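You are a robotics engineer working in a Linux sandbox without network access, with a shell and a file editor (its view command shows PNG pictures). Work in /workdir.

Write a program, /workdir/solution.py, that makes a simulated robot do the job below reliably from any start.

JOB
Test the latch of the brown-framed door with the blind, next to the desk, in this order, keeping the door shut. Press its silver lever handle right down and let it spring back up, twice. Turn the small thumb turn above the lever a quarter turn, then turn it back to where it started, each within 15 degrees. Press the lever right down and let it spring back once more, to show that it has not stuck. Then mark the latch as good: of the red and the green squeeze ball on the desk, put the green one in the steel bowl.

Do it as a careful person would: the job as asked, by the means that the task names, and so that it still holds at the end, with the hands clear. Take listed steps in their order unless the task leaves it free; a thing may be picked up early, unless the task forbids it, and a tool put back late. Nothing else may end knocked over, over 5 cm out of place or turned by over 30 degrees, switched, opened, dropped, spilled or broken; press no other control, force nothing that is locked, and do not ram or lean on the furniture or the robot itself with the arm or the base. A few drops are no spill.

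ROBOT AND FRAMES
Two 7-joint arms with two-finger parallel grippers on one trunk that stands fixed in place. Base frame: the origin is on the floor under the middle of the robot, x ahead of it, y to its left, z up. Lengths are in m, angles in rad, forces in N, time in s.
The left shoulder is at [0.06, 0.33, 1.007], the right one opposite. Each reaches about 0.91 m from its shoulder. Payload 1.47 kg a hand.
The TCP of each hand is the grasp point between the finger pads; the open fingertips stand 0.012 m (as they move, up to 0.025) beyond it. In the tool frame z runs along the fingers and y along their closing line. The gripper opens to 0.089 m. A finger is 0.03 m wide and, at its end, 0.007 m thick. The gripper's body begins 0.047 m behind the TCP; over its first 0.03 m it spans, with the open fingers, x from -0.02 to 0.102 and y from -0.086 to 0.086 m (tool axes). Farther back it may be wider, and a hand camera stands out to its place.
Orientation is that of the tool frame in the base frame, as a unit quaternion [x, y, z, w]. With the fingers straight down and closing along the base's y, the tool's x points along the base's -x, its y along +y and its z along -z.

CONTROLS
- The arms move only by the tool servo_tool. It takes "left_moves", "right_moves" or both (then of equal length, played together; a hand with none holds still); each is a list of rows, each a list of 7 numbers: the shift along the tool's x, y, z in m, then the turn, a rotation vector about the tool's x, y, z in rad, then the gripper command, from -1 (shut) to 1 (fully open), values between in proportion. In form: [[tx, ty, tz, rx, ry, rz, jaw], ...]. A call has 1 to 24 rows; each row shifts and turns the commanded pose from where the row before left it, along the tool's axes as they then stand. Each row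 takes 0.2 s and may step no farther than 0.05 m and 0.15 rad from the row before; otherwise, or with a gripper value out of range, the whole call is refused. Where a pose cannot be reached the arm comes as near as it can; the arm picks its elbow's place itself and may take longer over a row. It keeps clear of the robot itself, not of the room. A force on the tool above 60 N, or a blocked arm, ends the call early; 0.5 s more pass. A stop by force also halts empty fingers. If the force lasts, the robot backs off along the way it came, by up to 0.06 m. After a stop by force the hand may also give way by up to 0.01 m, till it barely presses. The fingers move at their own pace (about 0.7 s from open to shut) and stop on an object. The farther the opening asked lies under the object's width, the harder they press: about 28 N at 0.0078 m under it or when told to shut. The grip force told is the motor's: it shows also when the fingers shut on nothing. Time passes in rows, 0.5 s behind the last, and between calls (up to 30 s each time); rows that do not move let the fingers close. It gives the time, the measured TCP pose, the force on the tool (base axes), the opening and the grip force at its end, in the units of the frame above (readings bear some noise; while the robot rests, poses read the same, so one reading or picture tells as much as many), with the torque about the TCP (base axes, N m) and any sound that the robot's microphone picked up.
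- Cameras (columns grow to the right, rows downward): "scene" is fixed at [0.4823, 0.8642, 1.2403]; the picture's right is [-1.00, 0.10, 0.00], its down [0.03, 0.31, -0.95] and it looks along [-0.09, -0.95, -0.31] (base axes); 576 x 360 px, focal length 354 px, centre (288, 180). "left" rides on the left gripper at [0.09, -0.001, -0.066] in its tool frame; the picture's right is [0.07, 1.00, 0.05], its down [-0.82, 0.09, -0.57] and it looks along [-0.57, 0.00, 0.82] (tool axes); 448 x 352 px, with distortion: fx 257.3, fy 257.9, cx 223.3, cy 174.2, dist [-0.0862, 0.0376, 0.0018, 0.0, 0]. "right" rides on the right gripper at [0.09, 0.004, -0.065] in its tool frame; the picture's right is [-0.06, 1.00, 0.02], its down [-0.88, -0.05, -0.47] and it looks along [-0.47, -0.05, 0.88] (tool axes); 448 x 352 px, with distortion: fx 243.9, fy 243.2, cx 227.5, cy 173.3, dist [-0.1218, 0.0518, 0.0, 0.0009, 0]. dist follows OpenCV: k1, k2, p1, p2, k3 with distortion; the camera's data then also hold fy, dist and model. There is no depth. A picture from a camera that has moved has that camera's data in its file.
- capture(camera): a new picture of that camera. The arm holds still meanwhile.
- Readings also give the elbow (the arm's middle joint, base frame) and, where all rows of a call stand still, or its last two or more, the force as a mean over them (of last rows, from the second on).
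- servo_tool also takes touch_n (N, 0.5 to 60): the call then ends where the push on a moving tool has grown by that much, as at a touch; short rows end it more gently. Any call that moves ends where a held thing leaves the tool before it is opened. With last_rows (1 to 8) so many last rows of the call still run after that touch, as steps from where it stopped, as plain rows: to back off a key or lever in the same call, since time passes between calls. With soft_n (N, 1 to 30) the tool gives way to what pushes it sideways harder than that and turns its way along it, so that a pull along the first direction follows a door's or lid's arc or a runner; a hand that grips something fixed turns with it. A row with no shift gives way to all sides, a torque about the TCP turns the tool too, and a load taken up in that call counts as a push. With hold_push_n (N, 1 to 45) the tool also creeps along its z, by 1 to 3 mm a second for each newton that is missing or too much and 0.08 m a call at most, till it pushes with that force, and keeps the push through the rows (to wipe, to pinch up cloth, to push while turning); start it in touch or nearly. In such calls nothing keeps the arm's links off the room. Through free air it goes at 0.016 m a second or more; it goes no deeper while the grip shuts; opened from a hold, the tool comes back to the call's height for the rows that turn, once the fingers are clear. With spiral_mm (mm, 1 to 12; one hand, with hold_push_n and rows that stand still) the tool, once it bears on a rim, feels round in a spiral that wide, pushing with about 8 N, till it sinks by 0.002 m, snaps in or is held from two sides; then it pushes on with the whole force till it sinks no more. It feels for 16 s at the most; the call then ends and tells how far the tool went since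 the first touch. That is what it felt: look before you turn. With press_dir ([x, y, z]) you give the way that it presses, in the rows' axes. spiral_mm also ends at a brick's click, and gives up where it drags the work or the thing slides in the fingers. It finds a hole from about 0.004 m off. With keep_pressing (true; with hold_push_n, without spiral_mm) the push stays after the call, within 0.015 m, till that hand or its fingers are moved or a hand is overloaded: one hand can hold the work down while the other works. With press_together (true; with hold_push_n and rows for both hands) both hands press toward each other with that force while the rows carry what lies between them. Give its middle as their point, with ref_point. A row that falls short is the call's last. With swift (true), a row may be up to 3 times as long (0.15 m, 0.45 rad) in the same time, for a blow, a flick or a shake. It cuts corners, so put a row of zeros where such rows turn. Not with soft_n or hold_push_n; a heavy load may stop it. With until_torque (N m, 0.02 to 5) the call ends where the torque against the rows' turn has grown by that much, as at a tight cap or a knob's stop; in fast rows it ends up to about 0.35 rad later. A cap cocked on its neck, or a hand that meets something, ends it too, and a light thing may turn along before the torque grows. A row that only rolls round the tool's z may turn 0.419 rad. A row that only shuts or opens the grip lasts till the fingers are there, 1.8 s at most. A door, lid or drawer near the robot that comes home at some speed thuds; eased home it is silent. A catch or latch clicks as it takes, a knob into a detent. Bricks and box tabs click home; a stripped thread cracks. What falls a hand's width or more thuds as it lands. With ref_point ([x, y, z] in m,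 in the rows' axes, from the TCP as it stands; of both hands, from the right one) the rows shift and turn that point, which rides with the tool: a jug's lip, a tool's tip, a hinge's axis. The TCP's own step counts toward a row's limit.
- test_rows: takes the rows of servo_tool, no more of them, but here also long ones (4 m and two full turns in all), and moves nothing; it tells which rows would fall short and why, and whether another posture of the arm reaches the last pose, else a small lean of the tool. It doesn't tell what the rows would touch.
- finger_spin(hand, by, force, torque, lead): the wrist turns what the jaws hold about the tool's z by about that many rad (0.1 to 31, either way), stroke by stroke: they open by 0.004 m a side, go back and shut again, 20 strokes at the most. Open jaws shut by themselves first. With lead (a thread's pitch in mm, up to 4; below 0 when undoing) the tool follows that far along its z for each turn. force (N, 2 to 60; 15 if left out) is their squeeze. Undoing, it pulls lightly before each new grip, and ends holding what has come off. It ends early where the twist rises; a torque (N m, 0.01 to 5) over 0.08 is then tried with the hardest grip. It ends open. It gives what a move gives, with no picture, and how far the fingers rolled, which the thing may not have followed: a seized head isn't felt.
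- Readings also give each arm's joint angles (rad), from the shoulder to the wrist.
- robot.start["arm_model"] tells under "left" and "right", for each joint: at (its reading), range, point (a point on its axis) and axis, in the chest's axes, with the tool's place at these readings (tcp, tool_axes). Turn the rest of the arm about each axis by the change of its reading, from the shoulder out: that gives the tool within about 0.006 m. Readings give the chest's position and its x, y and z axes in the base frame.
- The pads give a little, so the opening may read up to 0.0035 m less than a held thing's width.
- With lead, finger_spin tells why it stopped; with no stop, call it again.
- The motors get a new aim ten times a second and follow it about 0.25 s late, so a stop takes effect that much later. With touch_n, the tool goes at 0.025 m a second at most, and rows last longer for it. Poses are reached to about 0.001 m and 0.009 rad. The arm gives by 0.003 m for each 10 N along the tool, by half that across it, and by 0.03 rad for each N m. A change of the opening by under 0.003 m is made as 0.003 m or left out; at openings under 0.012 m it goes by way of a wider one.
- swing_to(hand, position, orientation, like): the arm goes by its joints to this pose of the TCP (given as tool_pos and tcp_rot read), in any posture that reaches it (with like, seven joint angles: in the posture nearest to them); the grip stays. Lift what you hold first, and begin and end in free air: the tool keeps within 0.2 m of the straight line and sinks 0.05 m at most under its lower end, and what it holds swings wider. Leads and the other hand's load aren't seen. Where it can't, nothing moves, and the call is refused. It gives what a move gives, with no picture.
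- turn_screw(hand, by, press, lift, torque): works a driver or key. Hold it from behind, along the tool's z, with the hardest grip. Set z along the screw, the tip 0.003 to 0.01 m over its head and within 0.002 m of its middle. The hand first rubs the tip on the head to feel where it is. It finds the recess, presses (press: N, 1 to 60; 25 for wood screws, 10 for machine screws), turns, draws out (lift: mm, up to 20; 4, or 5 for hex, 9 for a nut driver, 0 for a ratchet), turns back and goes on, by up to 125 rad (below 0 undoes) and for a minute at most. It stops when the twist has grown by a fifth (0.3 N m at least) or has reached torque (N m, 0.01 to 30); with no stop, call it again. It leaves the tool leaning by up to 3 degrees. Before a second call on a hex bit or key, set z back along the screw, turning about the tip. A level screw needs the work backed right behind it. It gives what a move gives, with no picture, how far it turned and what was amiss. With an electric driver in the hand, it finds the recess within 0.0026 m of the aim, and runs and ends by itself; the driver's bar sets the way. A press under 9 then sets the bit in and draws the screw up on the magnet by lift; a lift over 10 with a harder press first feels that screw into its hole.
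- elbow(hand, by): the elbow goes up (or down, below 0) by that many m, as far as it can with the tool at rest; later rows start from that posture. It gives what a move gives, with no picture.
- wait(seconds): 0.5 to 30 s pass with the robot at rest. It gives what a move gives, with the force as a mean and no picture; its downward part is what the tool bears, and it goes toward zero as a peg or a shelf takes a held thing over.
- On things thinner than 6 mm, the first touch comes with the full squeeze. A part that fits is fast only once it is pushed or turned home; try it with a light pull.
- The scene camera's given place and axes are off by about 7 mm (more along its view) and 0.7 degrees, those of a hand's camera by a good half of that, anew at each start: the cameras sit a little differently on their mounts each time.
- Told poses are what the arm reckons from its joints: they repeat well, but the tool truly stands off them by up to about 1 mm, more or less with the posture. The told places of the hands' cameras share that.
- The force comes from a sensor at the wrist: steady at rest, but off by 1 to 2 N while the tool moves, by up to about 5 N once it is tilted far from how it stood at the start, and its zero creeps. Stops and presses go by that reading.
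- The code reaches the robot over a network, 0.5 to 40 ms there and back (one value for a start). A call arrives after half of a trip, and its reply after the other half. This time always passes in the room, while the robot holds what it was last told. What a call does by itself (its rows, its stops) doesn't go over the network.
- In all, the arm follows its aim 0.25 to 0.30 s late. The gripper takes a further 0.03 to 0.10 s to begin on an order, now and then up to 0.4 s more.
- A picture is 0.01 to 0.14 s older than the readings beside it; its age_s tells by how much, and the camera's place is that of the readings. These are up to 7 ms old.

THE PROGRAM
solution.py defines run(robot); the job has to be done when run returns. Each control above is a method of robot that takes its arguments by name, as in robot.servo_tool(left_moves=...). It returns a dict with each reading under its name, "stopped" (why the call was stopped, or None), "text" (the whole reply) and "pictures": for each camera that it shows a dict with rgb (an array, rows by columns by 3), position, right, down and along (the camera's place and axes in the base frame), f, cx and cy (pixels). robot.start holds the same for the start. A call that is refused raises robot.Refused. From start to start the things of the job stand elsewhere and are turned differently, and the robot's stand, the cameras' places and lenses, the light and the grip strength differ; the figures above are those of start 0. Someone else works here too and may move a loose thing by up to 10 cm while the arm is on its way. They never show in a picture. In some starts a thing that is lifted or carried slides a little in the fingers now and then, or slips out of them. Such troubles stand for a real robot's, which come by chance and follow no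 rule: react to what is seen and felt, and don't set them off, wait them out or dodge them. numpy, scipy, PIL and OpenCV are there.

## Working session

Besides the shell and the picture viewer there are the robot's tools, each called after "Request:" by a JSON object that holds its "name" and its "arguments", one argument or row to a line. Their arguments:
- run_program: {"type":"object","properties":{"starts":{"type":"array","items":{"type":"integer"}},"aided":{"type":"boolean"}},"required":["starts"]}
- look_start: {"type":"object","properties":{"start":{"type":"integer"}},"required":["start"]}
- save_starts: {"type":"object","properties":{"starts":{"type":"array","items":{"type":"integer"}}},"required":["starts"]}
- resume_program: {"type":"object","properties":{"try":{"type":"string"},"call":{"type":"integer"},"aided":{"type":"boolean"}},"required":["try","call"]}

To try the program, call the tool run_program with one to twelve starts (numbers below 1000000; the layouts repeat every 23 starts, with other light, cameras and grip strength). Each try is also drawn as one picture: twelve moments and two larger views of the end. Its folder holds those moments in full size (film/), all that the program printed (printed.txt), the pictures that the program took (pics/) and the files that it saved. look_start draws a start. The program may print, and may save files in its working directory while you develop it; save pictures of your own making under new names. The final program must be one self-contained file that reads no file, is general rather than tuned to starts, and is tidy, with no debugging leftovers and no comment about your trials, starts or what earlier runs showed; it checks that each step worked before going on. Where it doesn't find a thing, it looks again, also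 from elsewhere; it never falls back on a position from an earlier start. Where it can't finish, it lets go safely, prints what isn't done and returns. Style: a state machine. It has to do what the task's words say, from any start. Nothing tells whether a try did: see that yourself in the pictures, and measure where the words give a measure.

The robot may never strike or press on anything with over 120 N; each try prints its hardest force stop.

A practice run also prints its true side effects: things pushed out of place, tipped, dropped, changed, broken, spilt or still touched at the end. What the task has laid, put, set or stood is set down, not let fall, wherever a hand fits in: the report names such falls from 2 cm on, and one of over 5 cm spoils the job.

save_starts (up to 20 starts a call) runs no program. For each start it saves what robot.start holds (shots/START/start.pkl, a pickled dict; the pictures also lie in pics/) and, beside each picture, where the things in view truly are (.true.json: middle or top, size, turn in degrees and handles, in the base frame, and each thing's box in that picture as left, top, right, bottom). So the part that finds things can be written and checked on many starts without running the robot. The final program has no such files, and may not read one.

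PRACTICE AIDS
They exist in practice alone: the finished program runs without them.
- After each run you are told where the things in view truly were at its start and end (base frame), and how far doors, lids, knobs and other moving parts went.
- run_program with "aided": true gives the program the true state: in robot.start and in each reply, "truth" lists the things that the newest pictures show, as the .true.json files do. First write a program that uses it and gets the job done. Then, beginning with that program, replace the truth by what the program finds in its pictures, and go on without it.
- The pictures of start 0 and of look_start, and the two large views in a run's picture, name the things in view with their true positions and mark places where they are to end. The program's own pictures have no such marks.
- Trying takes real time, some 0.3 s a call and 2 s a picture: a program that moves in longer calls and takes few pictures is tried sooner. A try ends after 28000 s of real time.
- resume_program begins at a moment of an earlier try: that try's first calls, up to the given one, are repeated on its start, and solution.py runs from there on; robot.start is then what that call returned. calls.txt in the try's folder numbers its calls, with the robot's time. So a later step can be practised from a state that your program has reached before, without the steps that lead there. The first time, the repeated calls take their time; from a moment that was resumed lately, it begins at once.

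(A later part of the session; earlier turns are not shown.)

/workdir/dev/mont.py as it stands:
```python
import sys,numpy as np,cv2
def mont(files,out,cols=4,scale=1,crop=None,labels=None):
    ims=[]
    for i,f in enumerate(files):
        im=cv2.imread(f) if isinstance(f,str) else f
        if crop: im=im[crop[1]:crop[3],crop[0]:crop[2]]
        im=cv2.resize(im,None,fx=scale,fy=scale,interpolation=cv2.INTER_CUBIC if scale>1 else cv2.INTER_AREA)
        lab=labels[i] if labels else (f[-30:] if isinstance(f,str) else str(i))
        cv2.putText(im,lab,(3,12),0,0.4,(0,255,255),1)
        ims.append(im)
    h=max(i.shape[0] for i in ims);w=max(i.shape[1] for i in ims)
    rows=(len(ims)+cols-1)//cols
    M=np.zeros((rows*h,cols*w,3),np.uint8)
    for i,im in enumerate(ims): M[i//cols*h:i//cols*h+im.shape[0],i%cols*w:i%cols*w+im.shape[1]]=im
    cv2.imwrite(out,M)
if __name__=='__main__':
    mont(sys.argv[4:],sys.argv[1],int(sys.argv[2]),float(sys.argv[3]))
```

View /workdir/dev/m2.png

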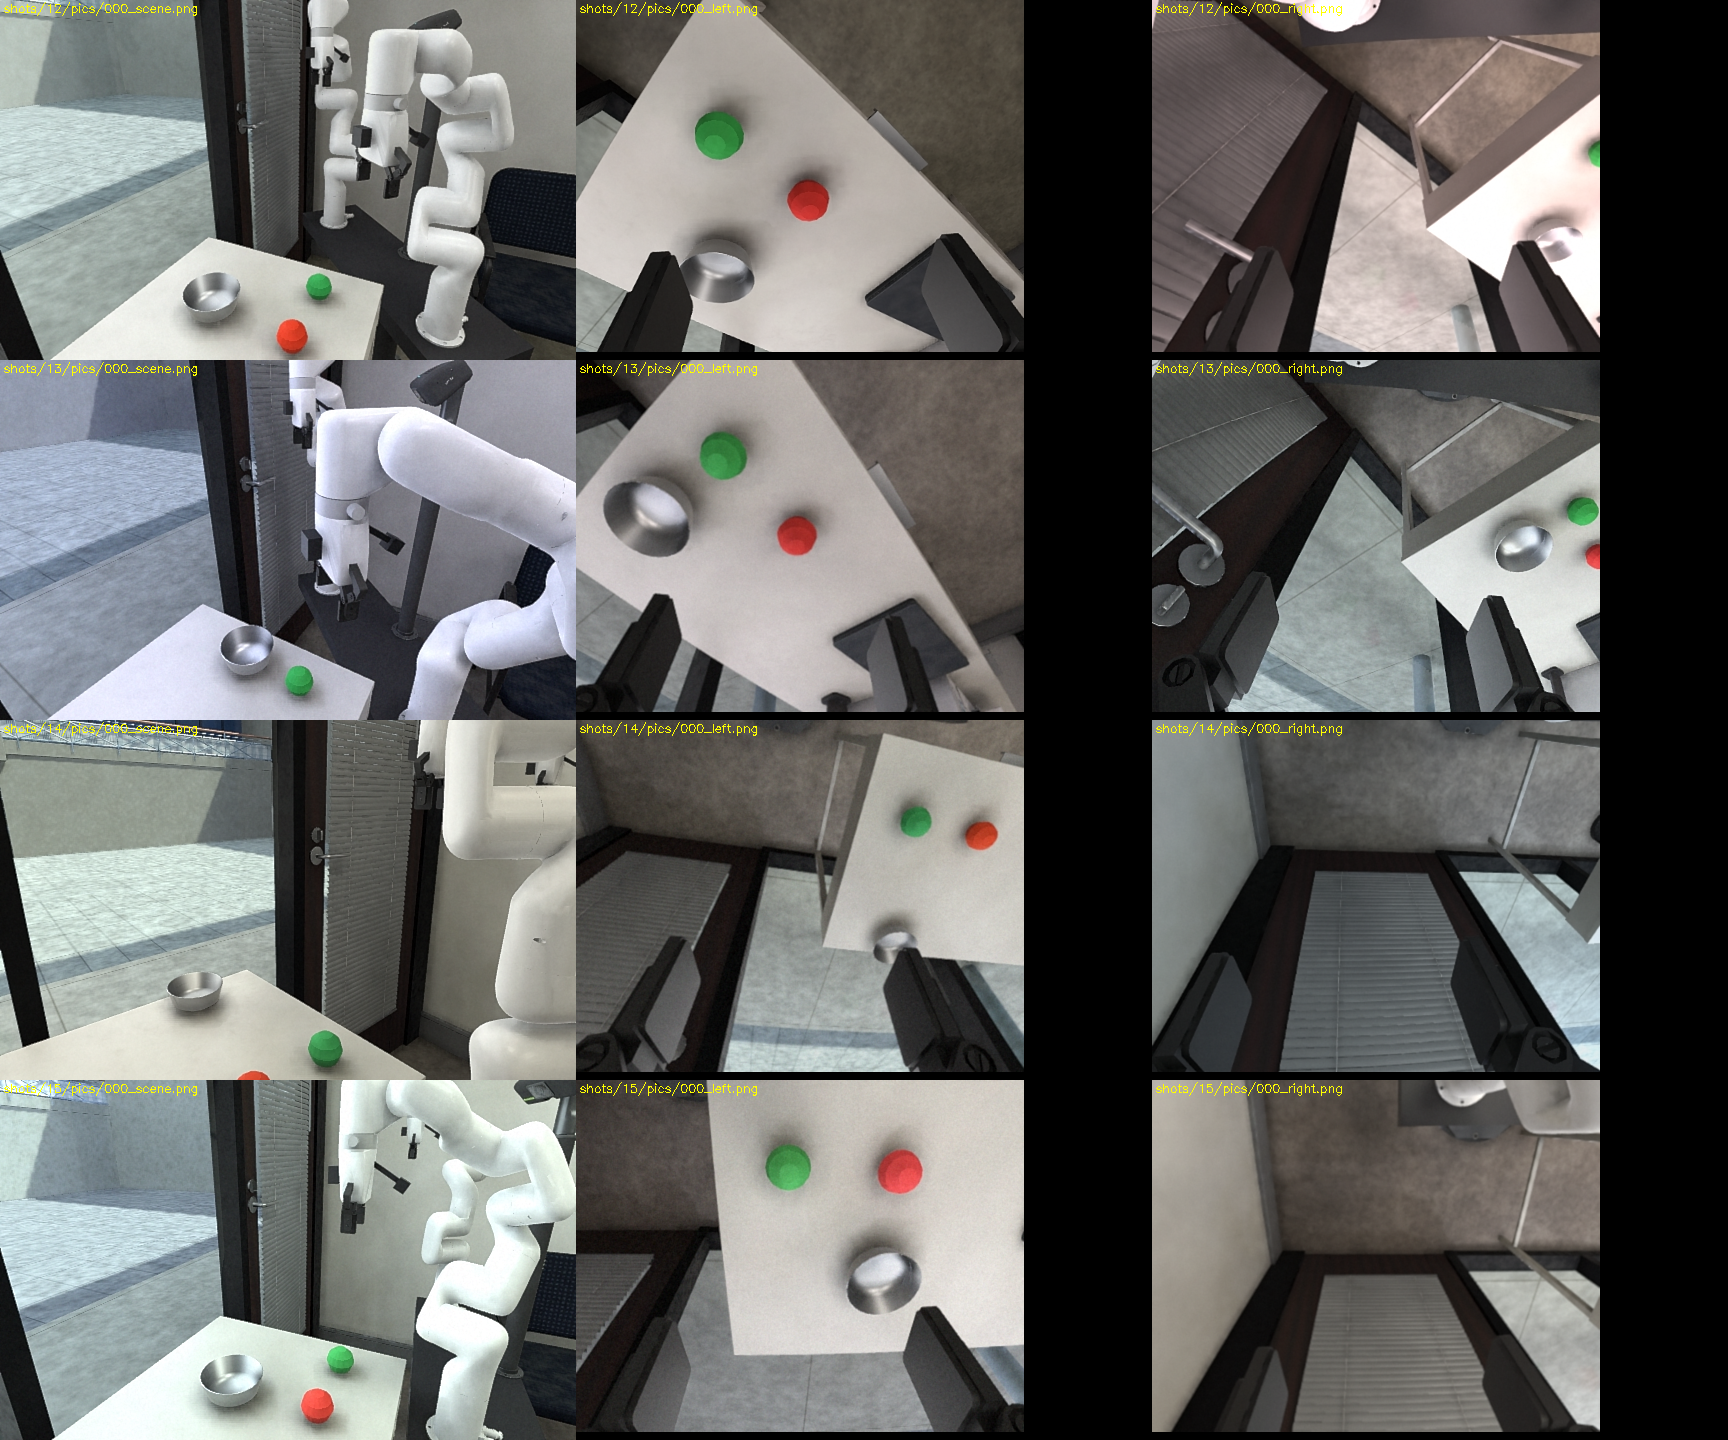

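View /workdir/dev/m3.png

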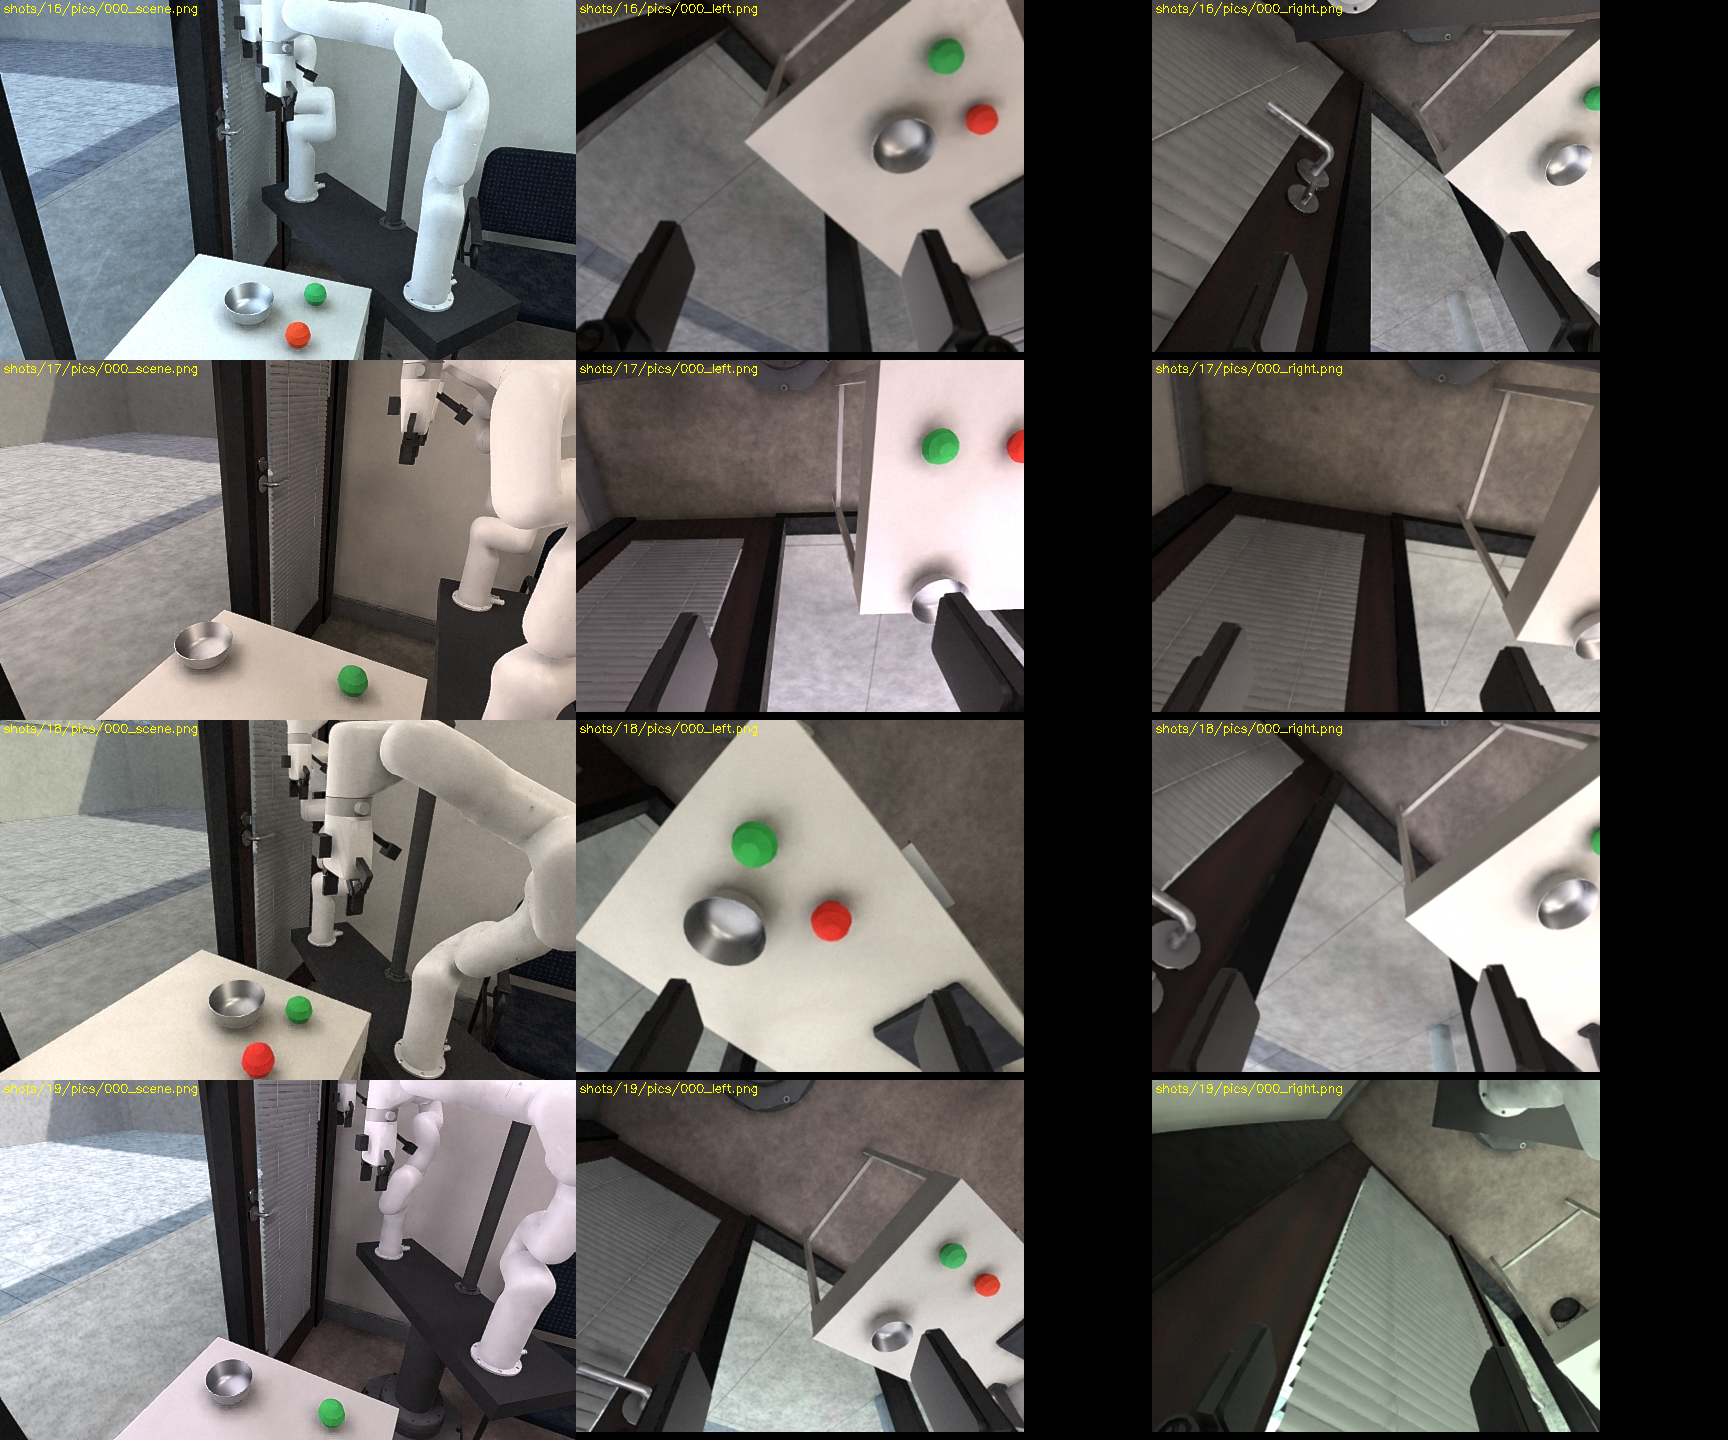

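```bash
cd /workdir && cat > dev/k0.py <<'E'
import pickle,numpy as np
from scipy.spatial.transform import Rotation as Ro
np.set_printoptions(precision=4,suppress=True,linewidth=150)
for s in [0,7]:
  st=pickle.load(open(f'shots/{s}/start.pkl','rb'))
  for h in ['left','right']:
    m=st['arm_model'][h]
    R=np.eye(3);t=np.zeros(3)
    print(h)
    for i in range(7):
        a=np.array(m['axis'][i]);p=np.array(m['point'][i])
        print(i,R@p+t,R@a)
        r=Ro.from_rotvec(a/np.linalg.norm(a)*(0-m['at'][i])).as_matrix()
        t=R@(p-r@p)+t;R=R@r
    print('tcp',R@np.array(m['tcp'])+t);print(R@np.array(m['tool_axes']).T)
for s in range(20):
  st=pickle.load(open(f'shots/{s}/start.pkl','rb'))
  for h in ['left','right']:
    R=Ro.from_quat(st[h+'_tcp_rot']).as_matrix();c=st['pictures'][h]
    print(s,h,R.T@(c['position']-st[h+'_tool_pos']),R.T@c['along'],c['f'],c['cx'],c['cy'],c['dist'],c['model'])
E
python3 dev/k0.py; python3 - <<'E'
import cv2,sys
sys.path.insert(0,'/workdir/dev')
from mont import mont
mont([f'/workdir/shots/{s}/pics/000_scene.png' for s in (6,7,12,17)],'/workdir/dev/m.png',2,2.5,crop=(160,0,576,300))
E
```

```text
left
0 [0.06 0.33 0.  ] [ 0.  0. -1.]
1 [0.06 0.33 0.  ] [0. 1. 0.]
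2 [0.06  0.33  0.293] [-0.0001  0.     -1.    ]
3 [0.1125 0.3301 0.293 ] [ 0.  1. -0.]
4 [0.035  0.33   0.6356] [-0.     -0.0001 -1.    ]
5 [0.035  0.33   0.6356] [-0.  1. -0.]
6 [-0.041   0.33    0.7326] [ 0.0001 -0.     -1.    ]
tcp [-0.041   0.33    0.8824]
[[-1.     -0.     -0.0001]
 [ 0.     -1.      0.    ]
 [-0.0001  0.      1.    ]]
right
0 [ 0.06 -0.33  0.  ] [0. 0. 1.]
1 [ 0.06 -0.33  0.  ] [0. 1. 0.]
2 [ 0.06  -0.33   0.293] [-0.0001 -0.      1.    ]
3 [ 0.1125 -0.33    0.2931] [0.0001 1.     0.    ]
4 [ 0.035  -0.3301  0.6355] [-0.0001 -0.      1.    ]
5 [ 0.035  -0.3301  0.6355] [0.0001 1.     0.    ]
6 [-0.041  -0.33    0.7325] [-0.     -0.0001  1.    ]
tcp [-0.041  -0.33    0.8823]
[[-1.     -0.0002 -0.    ]
 [ 0.0002 -1.     -0.0001]
 [-0.     -0.0001  1.    ]]
left
0 [0.06 0.33 0.  ] [ 0.  0. -1.]
1 [0.06 0.33 0.  ] [-0.0001  1.      0.    ]
2 [0.06  0.33  0.293] [-0.0001 -0.     -1.    ]
3 [0.1125 0.33   0.293 ] [-0.      1.     -0.0001]
4 [0.035  0.33   0.6355] [-0.     -0.     -0.9999]
5 [0.035  0.33   0.6355] [ 0.  1. -0.]
6 [-0.0411  0.33    0.7326] [ 0.     -0.0001 -1.    ]
tcp [-0.0412  0.33    0.8824]
[[-1.     -0.     -0.    ]
 [ 0.     -1.      0.0001]
 [-0.      0.0001  1.    ]]
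right
0 [ 0.06 -0.33  0.  ] [0. 0. 1.]
1 [ 0.06 -0.33  0.  ] [-0.0001  1.      0.    ]
2 [ 0.06  -0.33   0.293] [-0.  0.  1.]
3 [ 0.1125 -0.33    0.2931] [-0.0001  1.      0.0001]
4 [ 0.0349 -0.33    0.6355] [-0.0002 -0.0001  1.    ]
5 [ 0.0349 -0.33    0.6355] [-0.0001  1.      0.    ]
6 [-0.0411 -0.3301  0.7325] [-0.0002 -0.0001  1.    ]
tcp [-0.0411 -0.3301  0.8823]
[[-1.      0.0002 -0.0002]
 [-0.0002 -1.     -0.0001]
 [-0.0002 -0.0001  1.    ]]
0 left [ 0.0899 -0.0008 -0.0659] [-0.5748  0.0036  0.8184] 257.3 223.3 174.2 [-0.0862  0.0376  0.0018  0.      0.    ] radial
0 right [ 0.0899  0.004  -0.0638] [-0.4671 -0.0484  0.8828] 243.9 227.5 173.3 [-0.1218  0.0518  0.      0.0009  0.    ] radial
1 left [ 0.0895 -0.0039 -0.0677] [-0.4935  0.0094  0.8697] 292.0 220.5 172.4 [-0.121   0.0342 -0.0003  0.0004  0.    ] radial
1 right [ 0.0844  0.003  -0.0615] [-0.4499  0.0187  0.893 ] 278.6 223.6 178.0 [-0.0686  0.0266 -0.0006 -0.      0.    ] radial
2 left [ 0.0861 -0.0036 -0.0661] [-0.4416  0.0641  0.8949] 305.7 226.0 166.3 [-0.1047  0.0279 -0.0005 -0.0001  0.    ] radial
2 right [ 0.0835  0.002  -0.0617] [-0.5214  0.0277  0.8528] 268.6 227.9 173.0 [-0.0995  0.0369  0.0012  0.0002  0.    ] radial
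3 left [ 0.0916  0.0061 -0.0666] [-0.4978 -0.0331  0.8666] 275.5 218.3 178.2 [-0.0953  0.0116 -0.0001  0.0017  0.    ] radial
3 right [ 0.0889 -0.0022 -0.0639] [-0.5226 -0.0105  0.8526] 302.4 235.3 165.4 [-0.0961  0.0309 -0.0002 -0.0013  0.    ] radial
4 left [ 0.0867  0.0009 -0.0677] [-0.4525 -0.0646  0.8895] 285.8 237.4 173.9 [-0.1141  0.0256 -0.0012 -0.0012  0.    ] radial
4 right [ 0.0872 -0.0027 -0.06  ] [-0.5104  0.027   0.8595] 253.6 227.5 180.9 [-0.0667  0.0272 -0.0009  0.0008  0.    ] radial
5 left [ 0.0845  0.0019 -0.0616] [-0.5709 -0.0584  0.819 ] 281.3 224.1 179.1 [-0.104   0.0543  0.0002  0.0003  0.    ] radial
5 right [ 0.0902 -0.0032 -0.0633] [-0.4532  0.0006  0.8914] 247.7 227.4 178.2 [-0.127   0.039   0.0009 -0.0022  0.    ] radial
6 left [ 0.093  -0.005  -0.0665] [-0.5088  0.0571  0.859 ] 296.4 233.6 175.5 [-0.1251  0.0276  0.0002 -0.0003  0.    ] radial
6 right [ 0.0895 -0.002  -0.0605] [-0.5516  0.02    0.8338] 297.1 223.8 175.2 [-0.1234  0.0224 -0.0002 -0.0008  0.    ] radial
7 left [ 0.0937  0.0039 -0.0677] [-0.559   0.0169  0.829 ] 279.3 220.1 176.6 [-0.1204  0.0244 -0.0006  0.0007  0.    ] radial
7 right [ 0.0862  0.0038 -0.0603] [-0.5394  0.0006  0.8421] 290.1 213.4 174.7 [-0.1241  0.0124  0.0004 -0.0013  0.    ] radial
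8 left [ 0.0909 -0.0027 -0.0645] [-0.5093  0.0406  0.8596] 295.2 229.8 175.6 [-0.1251  0.0388  0.     -0.0004  0.    ] radial
8 right [ 0.0913 -0.0048 -0.0622] [-0.5678 -0.0148  0.8231] 260.4 235.9 172.3 [-0.0888  0.0362  0.0013 -0.0007  0.    ] radial
9 left [ 0.094   0.0016 -0.067 ] [-0.5853 -0.0136  0.8107] 309.0 227.8 176.7 [-0.1243  0.0261 -0.0015  0.001   0.    ] radial
9 right [ 0.0902  0.0054 -0.0609] [-0.4869  0.0333  0.8728] 259.2 227.1 179.0 [-0.1087  0.0191  0.0006 -0.001   0.    ] radial
10 left [ 0.0862  0.0056 -0.0669] [-0.5668 -0.0661  0.8212] 285.9 222.8 179.4 [-0.1329  0.038  -0.0003  0.0007  0.    ] radial
10 right [ 0.0952  0.0055 -0.0656] [-0.5361 -0.0074  0.8441] 276.8 217.8 165.4 [-0.0944  0.0214  0.      0.0012  0.    ] radial
11 left [ 0.0914 -0.001  -0.0626] [-0.546   0.0081  0.8378] 285.4 214.5 178.3 [-0.1326  0.0457  0.0002 -0.0015  0.    ] radial
11 right [ 0.0881  0.0045 -0.064 ] [-0.5863 -0.0451  0.8088] 268.7 230.2 172.9 [-0.1003  0.0489  0.      0.0004  0.    ] radial
12 left [ 0.0835 -0.0012 -0.0622] [-0.5194  0.042   0.8535] 289.4 224.4 177.8 [-0.0858  0.0185 -0.0002  0.0008  0.    ] radial
12 right [ 0.0922  0.0015 -0.0607] [-0.5245 -0.066   0.8489] 271.5 221.1 171.6 [-0.116   0.0479  0.0009  0.      0.    ] radial
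13 left [ 0.0936  0.0033 -0.0654] [-0.574   0.0339  0.8182] 275.7 221.2 183.3 [-0.0823  0.0151 -0.0002  0.0006  0.    ] radial
13 right [ 0.0934  0.0003 -0.0637] [-0.5527 -0.0147  0.8332] 261.4 225.6 177.2 [-0.1222  0.0222  0.0001  0.0005  0.    ] radial
14 left [ 0.083   0.0013 -0.0616] [-0.5846  0.064   0.8088] 245.6 232.5 180.5 [-0.1116  0.043  -0.0001  0.0006  0.    ] radial
14 right [ 0.0895  0.0031 -0.0653] [-0.5694  0.0633  0.8196] 273.5 226.2 174.5 [-0.1189  0.0468  0.0003 -0.0003  0.    ] radial
15 left [ 0.0868 -0.0015 -0.0622] [-0.4955  0.0347  0.8679] 275.4 217.4 170.4 [-0.099   0.0201  0.0008  0.0001  0.    ] radial
15 right [ 0.0931 -0.005  -0.0629] [-0.4454  0.0108  0.8952] 277.5 216.0 180.9 [-0.0802  0.0163 -0.0005  0.0009  0.    ] radial
16 left [ 0.0931  0.0041 -0.0644] [-0.5851 -0.0176  0.8108] 286.6 226.3 172.2 [-0.1216  0.0203  0.0006 -0.0001  0.    ] radial
16 right [ 0.0916 -0.0044 -0.0646] [-0.4959 -0.0453  0.8671] 255.1 222.5 177.6 [-0.0976  0.038  -0.0001 -0.0024  0.    ] radial
17 left [ 0.0871  0.0007 -0.0679] [-0.4445 -0.057   0.894 ] 278.9 224.8 166.5 [-0.0758  0.0321  0.0003  0.0001  0.    ] radial
17 right [ 0.0955 -0.0035 -0.066 ] [-0.5023  0.0232  0.8644] 305.7 222.7 183.2 [-0.0926  0.0123 -0.0018 -0.0004  0.    ] radial
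18 left [ 0.0914  0.0054 -0.0638] [-0.5048 -0.0462  0.862 ] 288.0 232.2 184.9 [-0.089   0.0307 -0.001  -0.0009  0.    ] radial
18 right [ 0.0936  0.0039 -0.0662] [-0.5577 -0.0238  0.8297] 301.1 224.6 176.2 [-0.1242  0.0231  0.0006 -0.0013  0.    ] radial
19 left [ 0.0918  0.0019 -0.0616] [-0.4786  0.0036  0.878 ] 254.4 224.1 178.0 [-0.1436  0.0492 -0.0006 -0.0002  0.    ] radial
19 right [ 0.0922 -0.0051 -0.0623] [-0.4644  0.0099  0.8856] 264.1 225.2 168.4 [-0.098   0.0088  0.001  -0.0011  0.    ] radial
```

View /workdir/dev/m.png

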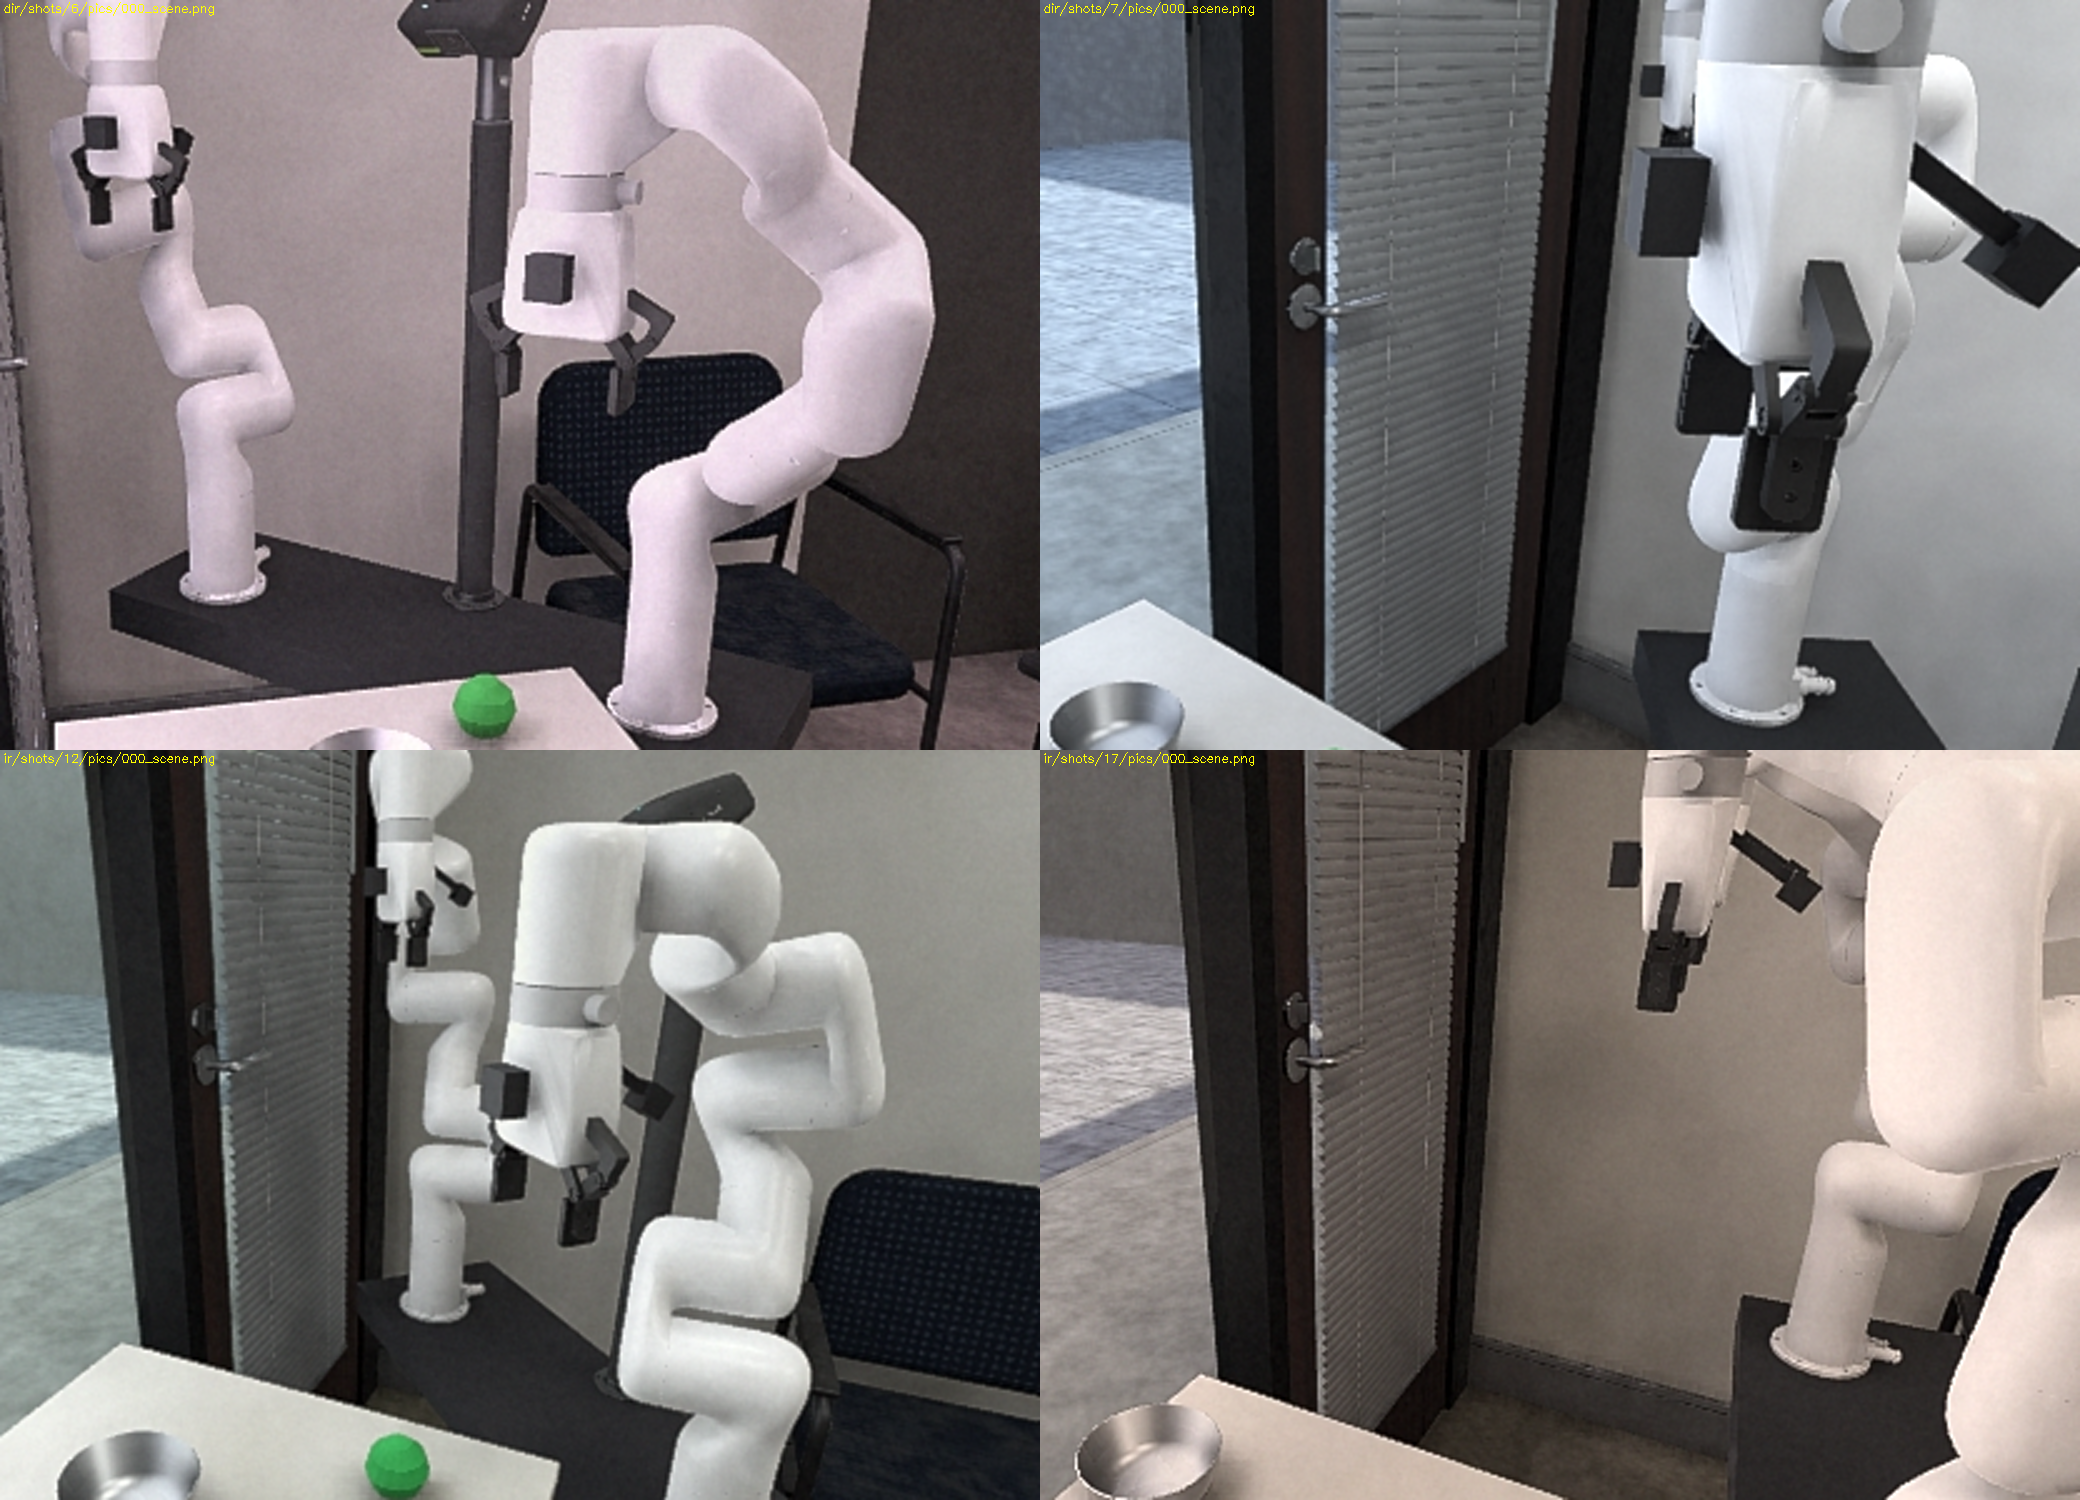

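```bash
cd /workdir && cat > dev/k1.py <<'E'
import pickle,numpy as np,cv2,sys
from scipy.spatial.transform import Rotation as Ro
from mont import mont
def links(m,q):
    R=np.eye(3);t=np.zeros(3);out=[(R,t)]
    for i in range(7):
        a=np.array(m['axis'][i]);p=np.array(m['point'][i])
        r=Ro.from_rotvec(a/np.linalg.norm(a)*(q[i]-m['at'][i])).as_matrix()
        t=R@(p-r@p)+t;R=R@r;out.append((R,t))
    return out
def T(x,y,z): return (-0.101-x,-y,0.8824+z)
CAPS=[(0,(0,0,-.25),(0,0,-.05),.05),(1,(0,0,0),(0,.06,0),.05),
(2,(0,.06,0),(0,.115,0),.05),(2,(0,.115,0),(0,.105,.12),.045),(2,(0,.105,.12),(0,0,.12),.05),(2,(0,0,.12),(0,0,.21),.048),
(3,(0,0,.21),(.0525,0,.293),.048),(3,(.0525,0,.293),(.0525,-.06,.293),.046),
(4,(.0525,-.06,.293),(.0525,-.095,.293),.046),(4,(.0525,-.095,.293),(-.025,-.09,.40),.042),(4,(-.025,-.09,.40),(-.025,0,.40),.044),(4,(-.025,0,.40),(-.025,0,.48),.042),
(5,(-.025,0,.48),(-.025,-.07,.55),.04),(5,(-.025,-.07,.55),(-.025,-.07,.6355),.04),(5,(-.025,-.07,.6355),(-.025,0,.6355),.04),
(6,(-.025,0,.6355),(-.101,0,.63),.042),(6,(-.101,0,.63),(-.101,0,.72),.042),
(7,T(0,0,-.15),T(0,0,-.08),.045),(7,T(.04,0,-.11),T(.095,0,-.07),.02),(7,T(-.045,0,-.11),T(-.045,0,-.09),.02),(7,T(0,.065,-.06),T(0,-.065,-.06),.02),(7,T(0,.05,-.04),T(0,.05,0),.012),(7,T(0,-.05,-.04),T(0,-.05,0),.012)]
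ims=[]
for s in map(int,sys.argv[1:]):
    st=pickle.load(open(f'../shots/{s}/start.pkl','rb'))
    c=st['pictures']['scene'];K=2
    im=cv2.resize(c['rgb'][:,:,::-1],None,fx=K,fy=K,interpolation=cv2.INTER_CUBIC)
    def draw(M,a,b,r):
        for u in np.linspace(0,1,30):
            p=a+(b-a)*u-c['position'];z=p@c['along']
            if z>.05: cv2.circle(M,(int(K*(c['cx']+c['f']*(p@c['right'])/z)),int(K*(c['cy']+c['f']*(p@c['down'])/z))),int(K*c['f']*r/z),255,-1)
    for h,col in [('left',(0,0,255)),('right',(0,255,0))]:
        m=st['arm_model'][h];L=links(m,m['at']);Z=links(m,np.zeros(7));sh=np.array(m['point'][0])
        M=np.zeros(im.shape[:2],np.uint8)
        for l,a,b,r in CAPS:
            f=lambda p:Z[l][0].T@(np.array(p)+sh-Z[l][1])+st['chest position']
            draw(M,f(a),f(b),r)
        cv2.drawContours(im,cv2.findContours(M,cv2.RETR_LIST,1)[0],-1,col,1)
    M=np.zeros(im.shape[:2],np.uint8)
    draw(M,np.array([-.06,0,.74]),np.array([-.06,0,1.45]),.03)
    draw(M,np.array([-.04,-.06,1.45]),np.array([-.04,.06,1.45]),.06)
    for a,b in [((.16,-.45,.74),(.16,.45,.74)),((-.12,-.45,.74),(-.12,.45,.74)),((.16,-.45,.74),(-.12,-.45,.74))]: draw(M,np.array(a),np.array(b),.003)
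    cv2.drawContours(im,cv2.findContours(M,cv2.RETR_LIST,1)[0],-1,(255,255,0),1)
    ims.append(im[:,440:])
mont(ims,'m.png',3)
E
cd dev && python3 k1.py 6 10 12 16 15 4
```

```text
(no output)
```

View /workdir/dev/m.png

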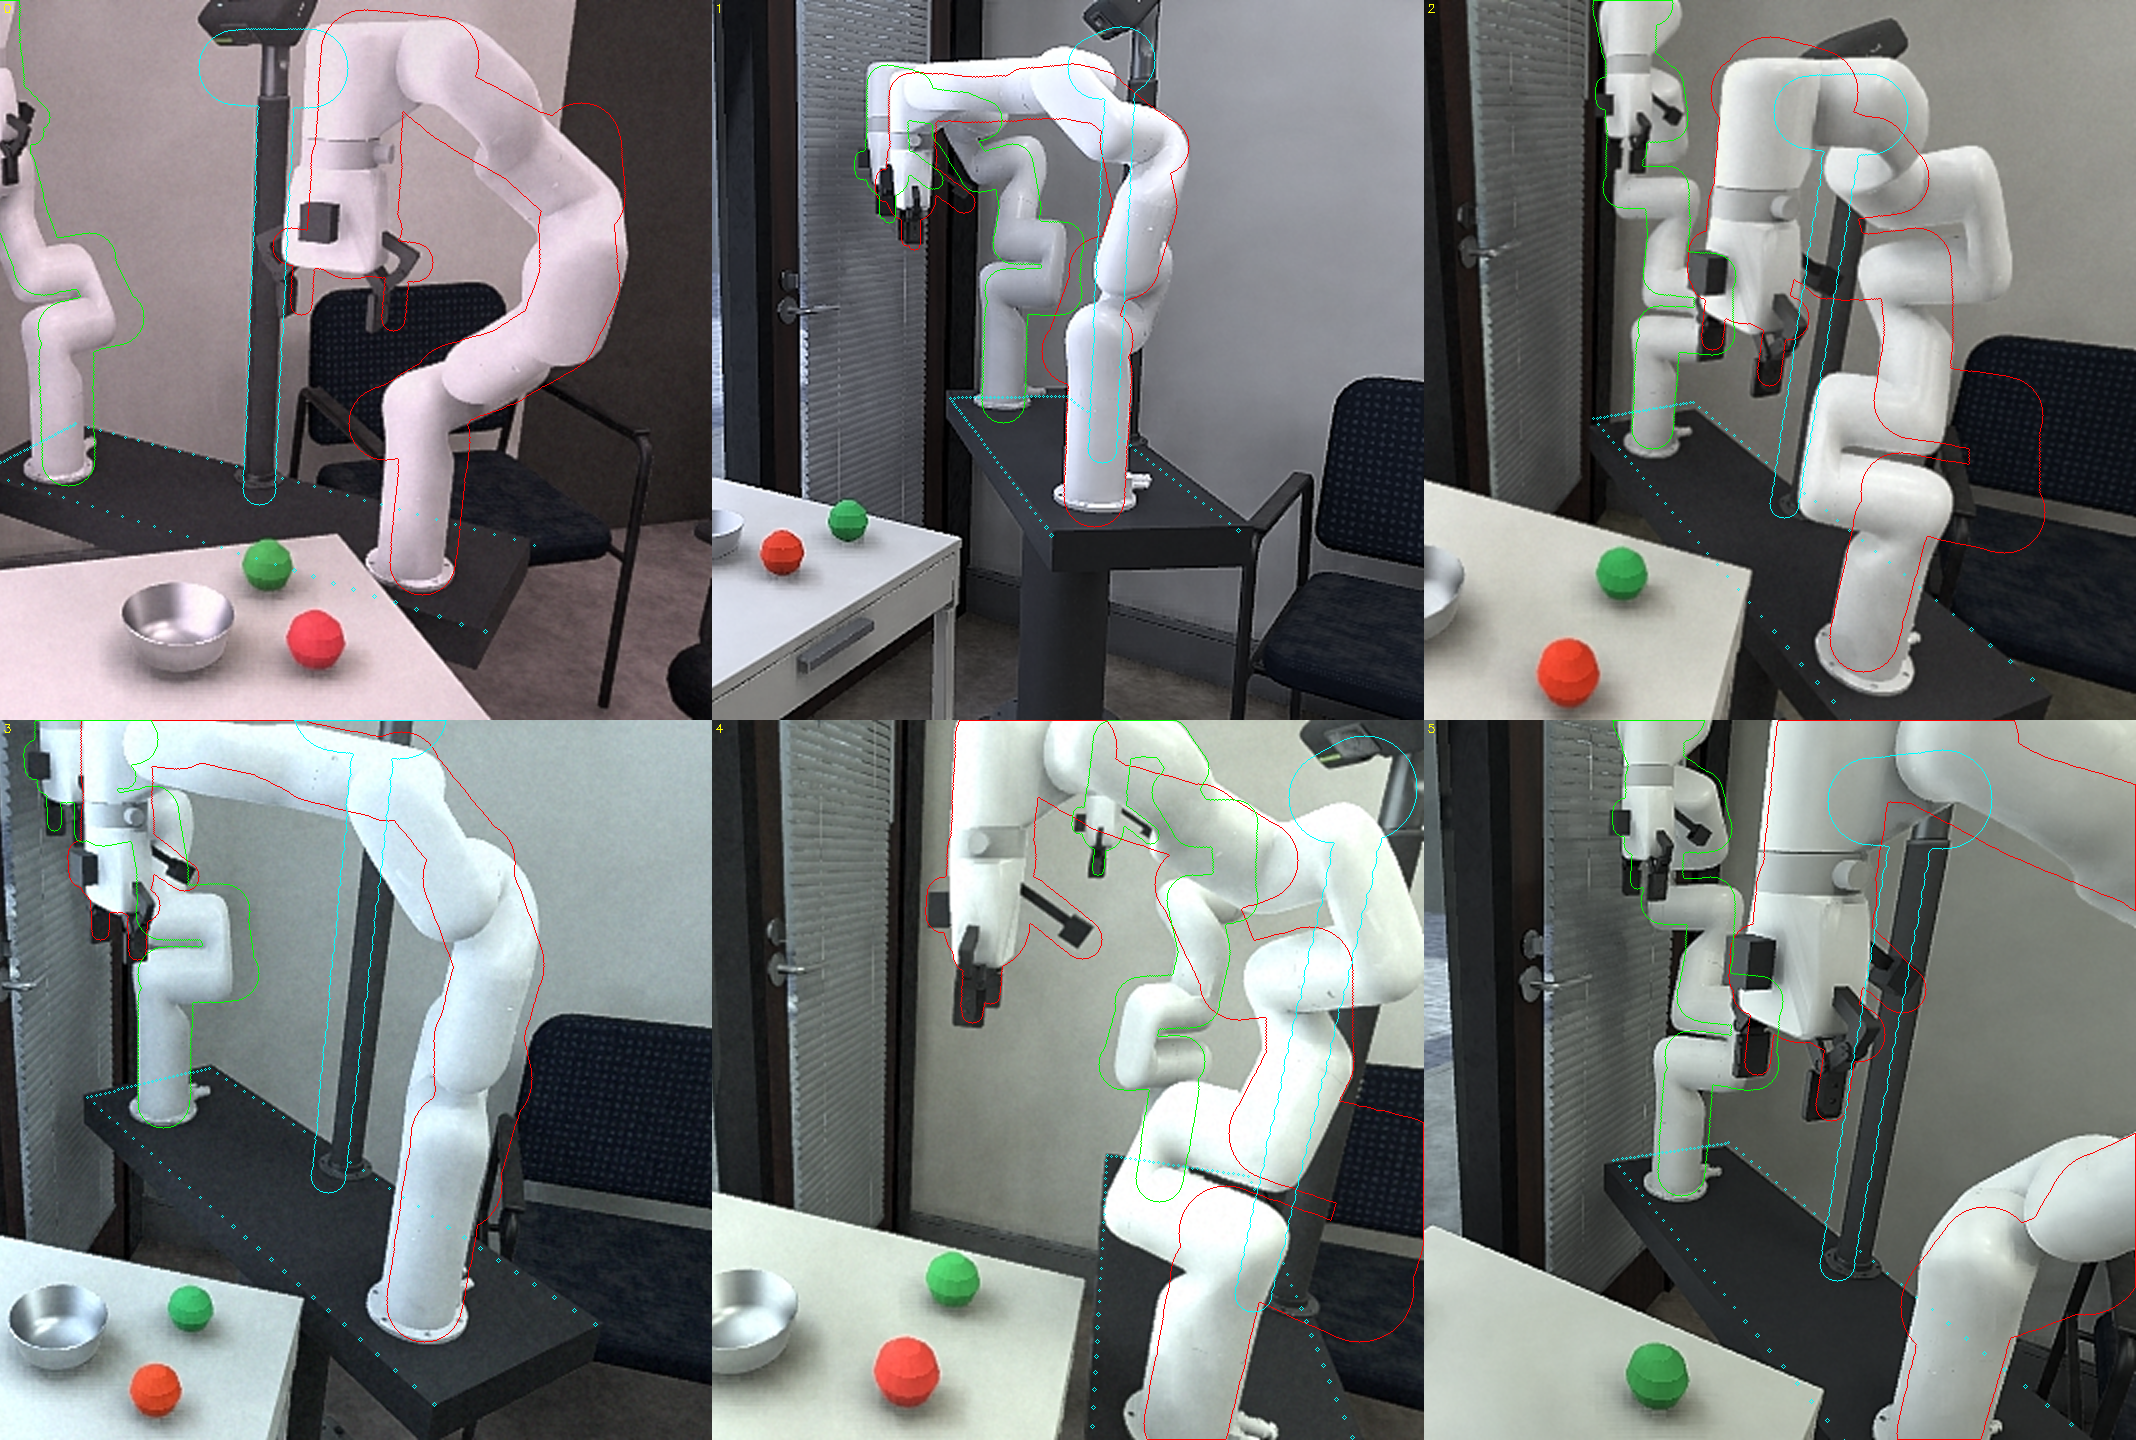

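```bash
cd /workdir/dev && python3 - <<'E'
s=open('k1.py').read()
s=s.replace("np.array(p)+sh","np.array(p)*[1,-1 if h=='left' else 1,1]+sh")
a=s.index('CAPS=');b=s.index('ims=[]')
s=s[:a]+'''CAPS=[(0,(0,0,-.25),(0,0,0),.048),(1,(0,0,0),(0,.09,0),.048),
(2,(0,.095,0),(0,.085,.115),.042),(2,(0,.08,.115),(0,0,.115),.047),(2,(0,0,.115),(0,0,.2),.047),
(3,(0,0,.2),(.0525,0,.293),.045),(3,(.0525,0,.293),(.0525,-.08,.293),.045),
(4,(.0525,-.085,.293),(-.025,-.075,.385),.04),(4,(-.025,-.07,.385),(-.025,0,.385),.044),(4,(-.025,0,.385),(-.025,0,.48),.042),
(5,(-.025,0,.48),(-.025,-.05,.55),.038),(5,(-.025,-.05,.55),(-.025,-.05,.6355),.04),
(6,(-.025,0,.6355),(-.101,0,.63),.04),(6,(-.101,0,.63),(-.101,0,.72),.042),
(7,T(0,0,-.15),T(0,0,-.08),.045),(7,T(.04,0,-.11),T(.095,0,-.075),.02),(7,T(-.045,0,-.11),T(-.045,0,-.09),.02),(7,T(0,.065,-.06),T(0,-.065,-.06),.02),(7,T(0,.05,-.04),T(0,.05,0),.012),(7,T(0,-.05,-.04),T(0,-.05,0),.012)]
'''+s[b:]
s=s.replace("[-.06,0,.74]","[-.085,0,.74]").replace("[-.06,0,1.45]","[-.085,0,1.5]").replace("[-.04,-.06,1.45]","[-.1,0,1.55]").replace("[-.04,.06,1.45]","[-.02,0,1.53]")
open('k1.py','w').write(s)
E
python3 k1.py 6 10 12 16 15 3
```

```text
(no output)
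```

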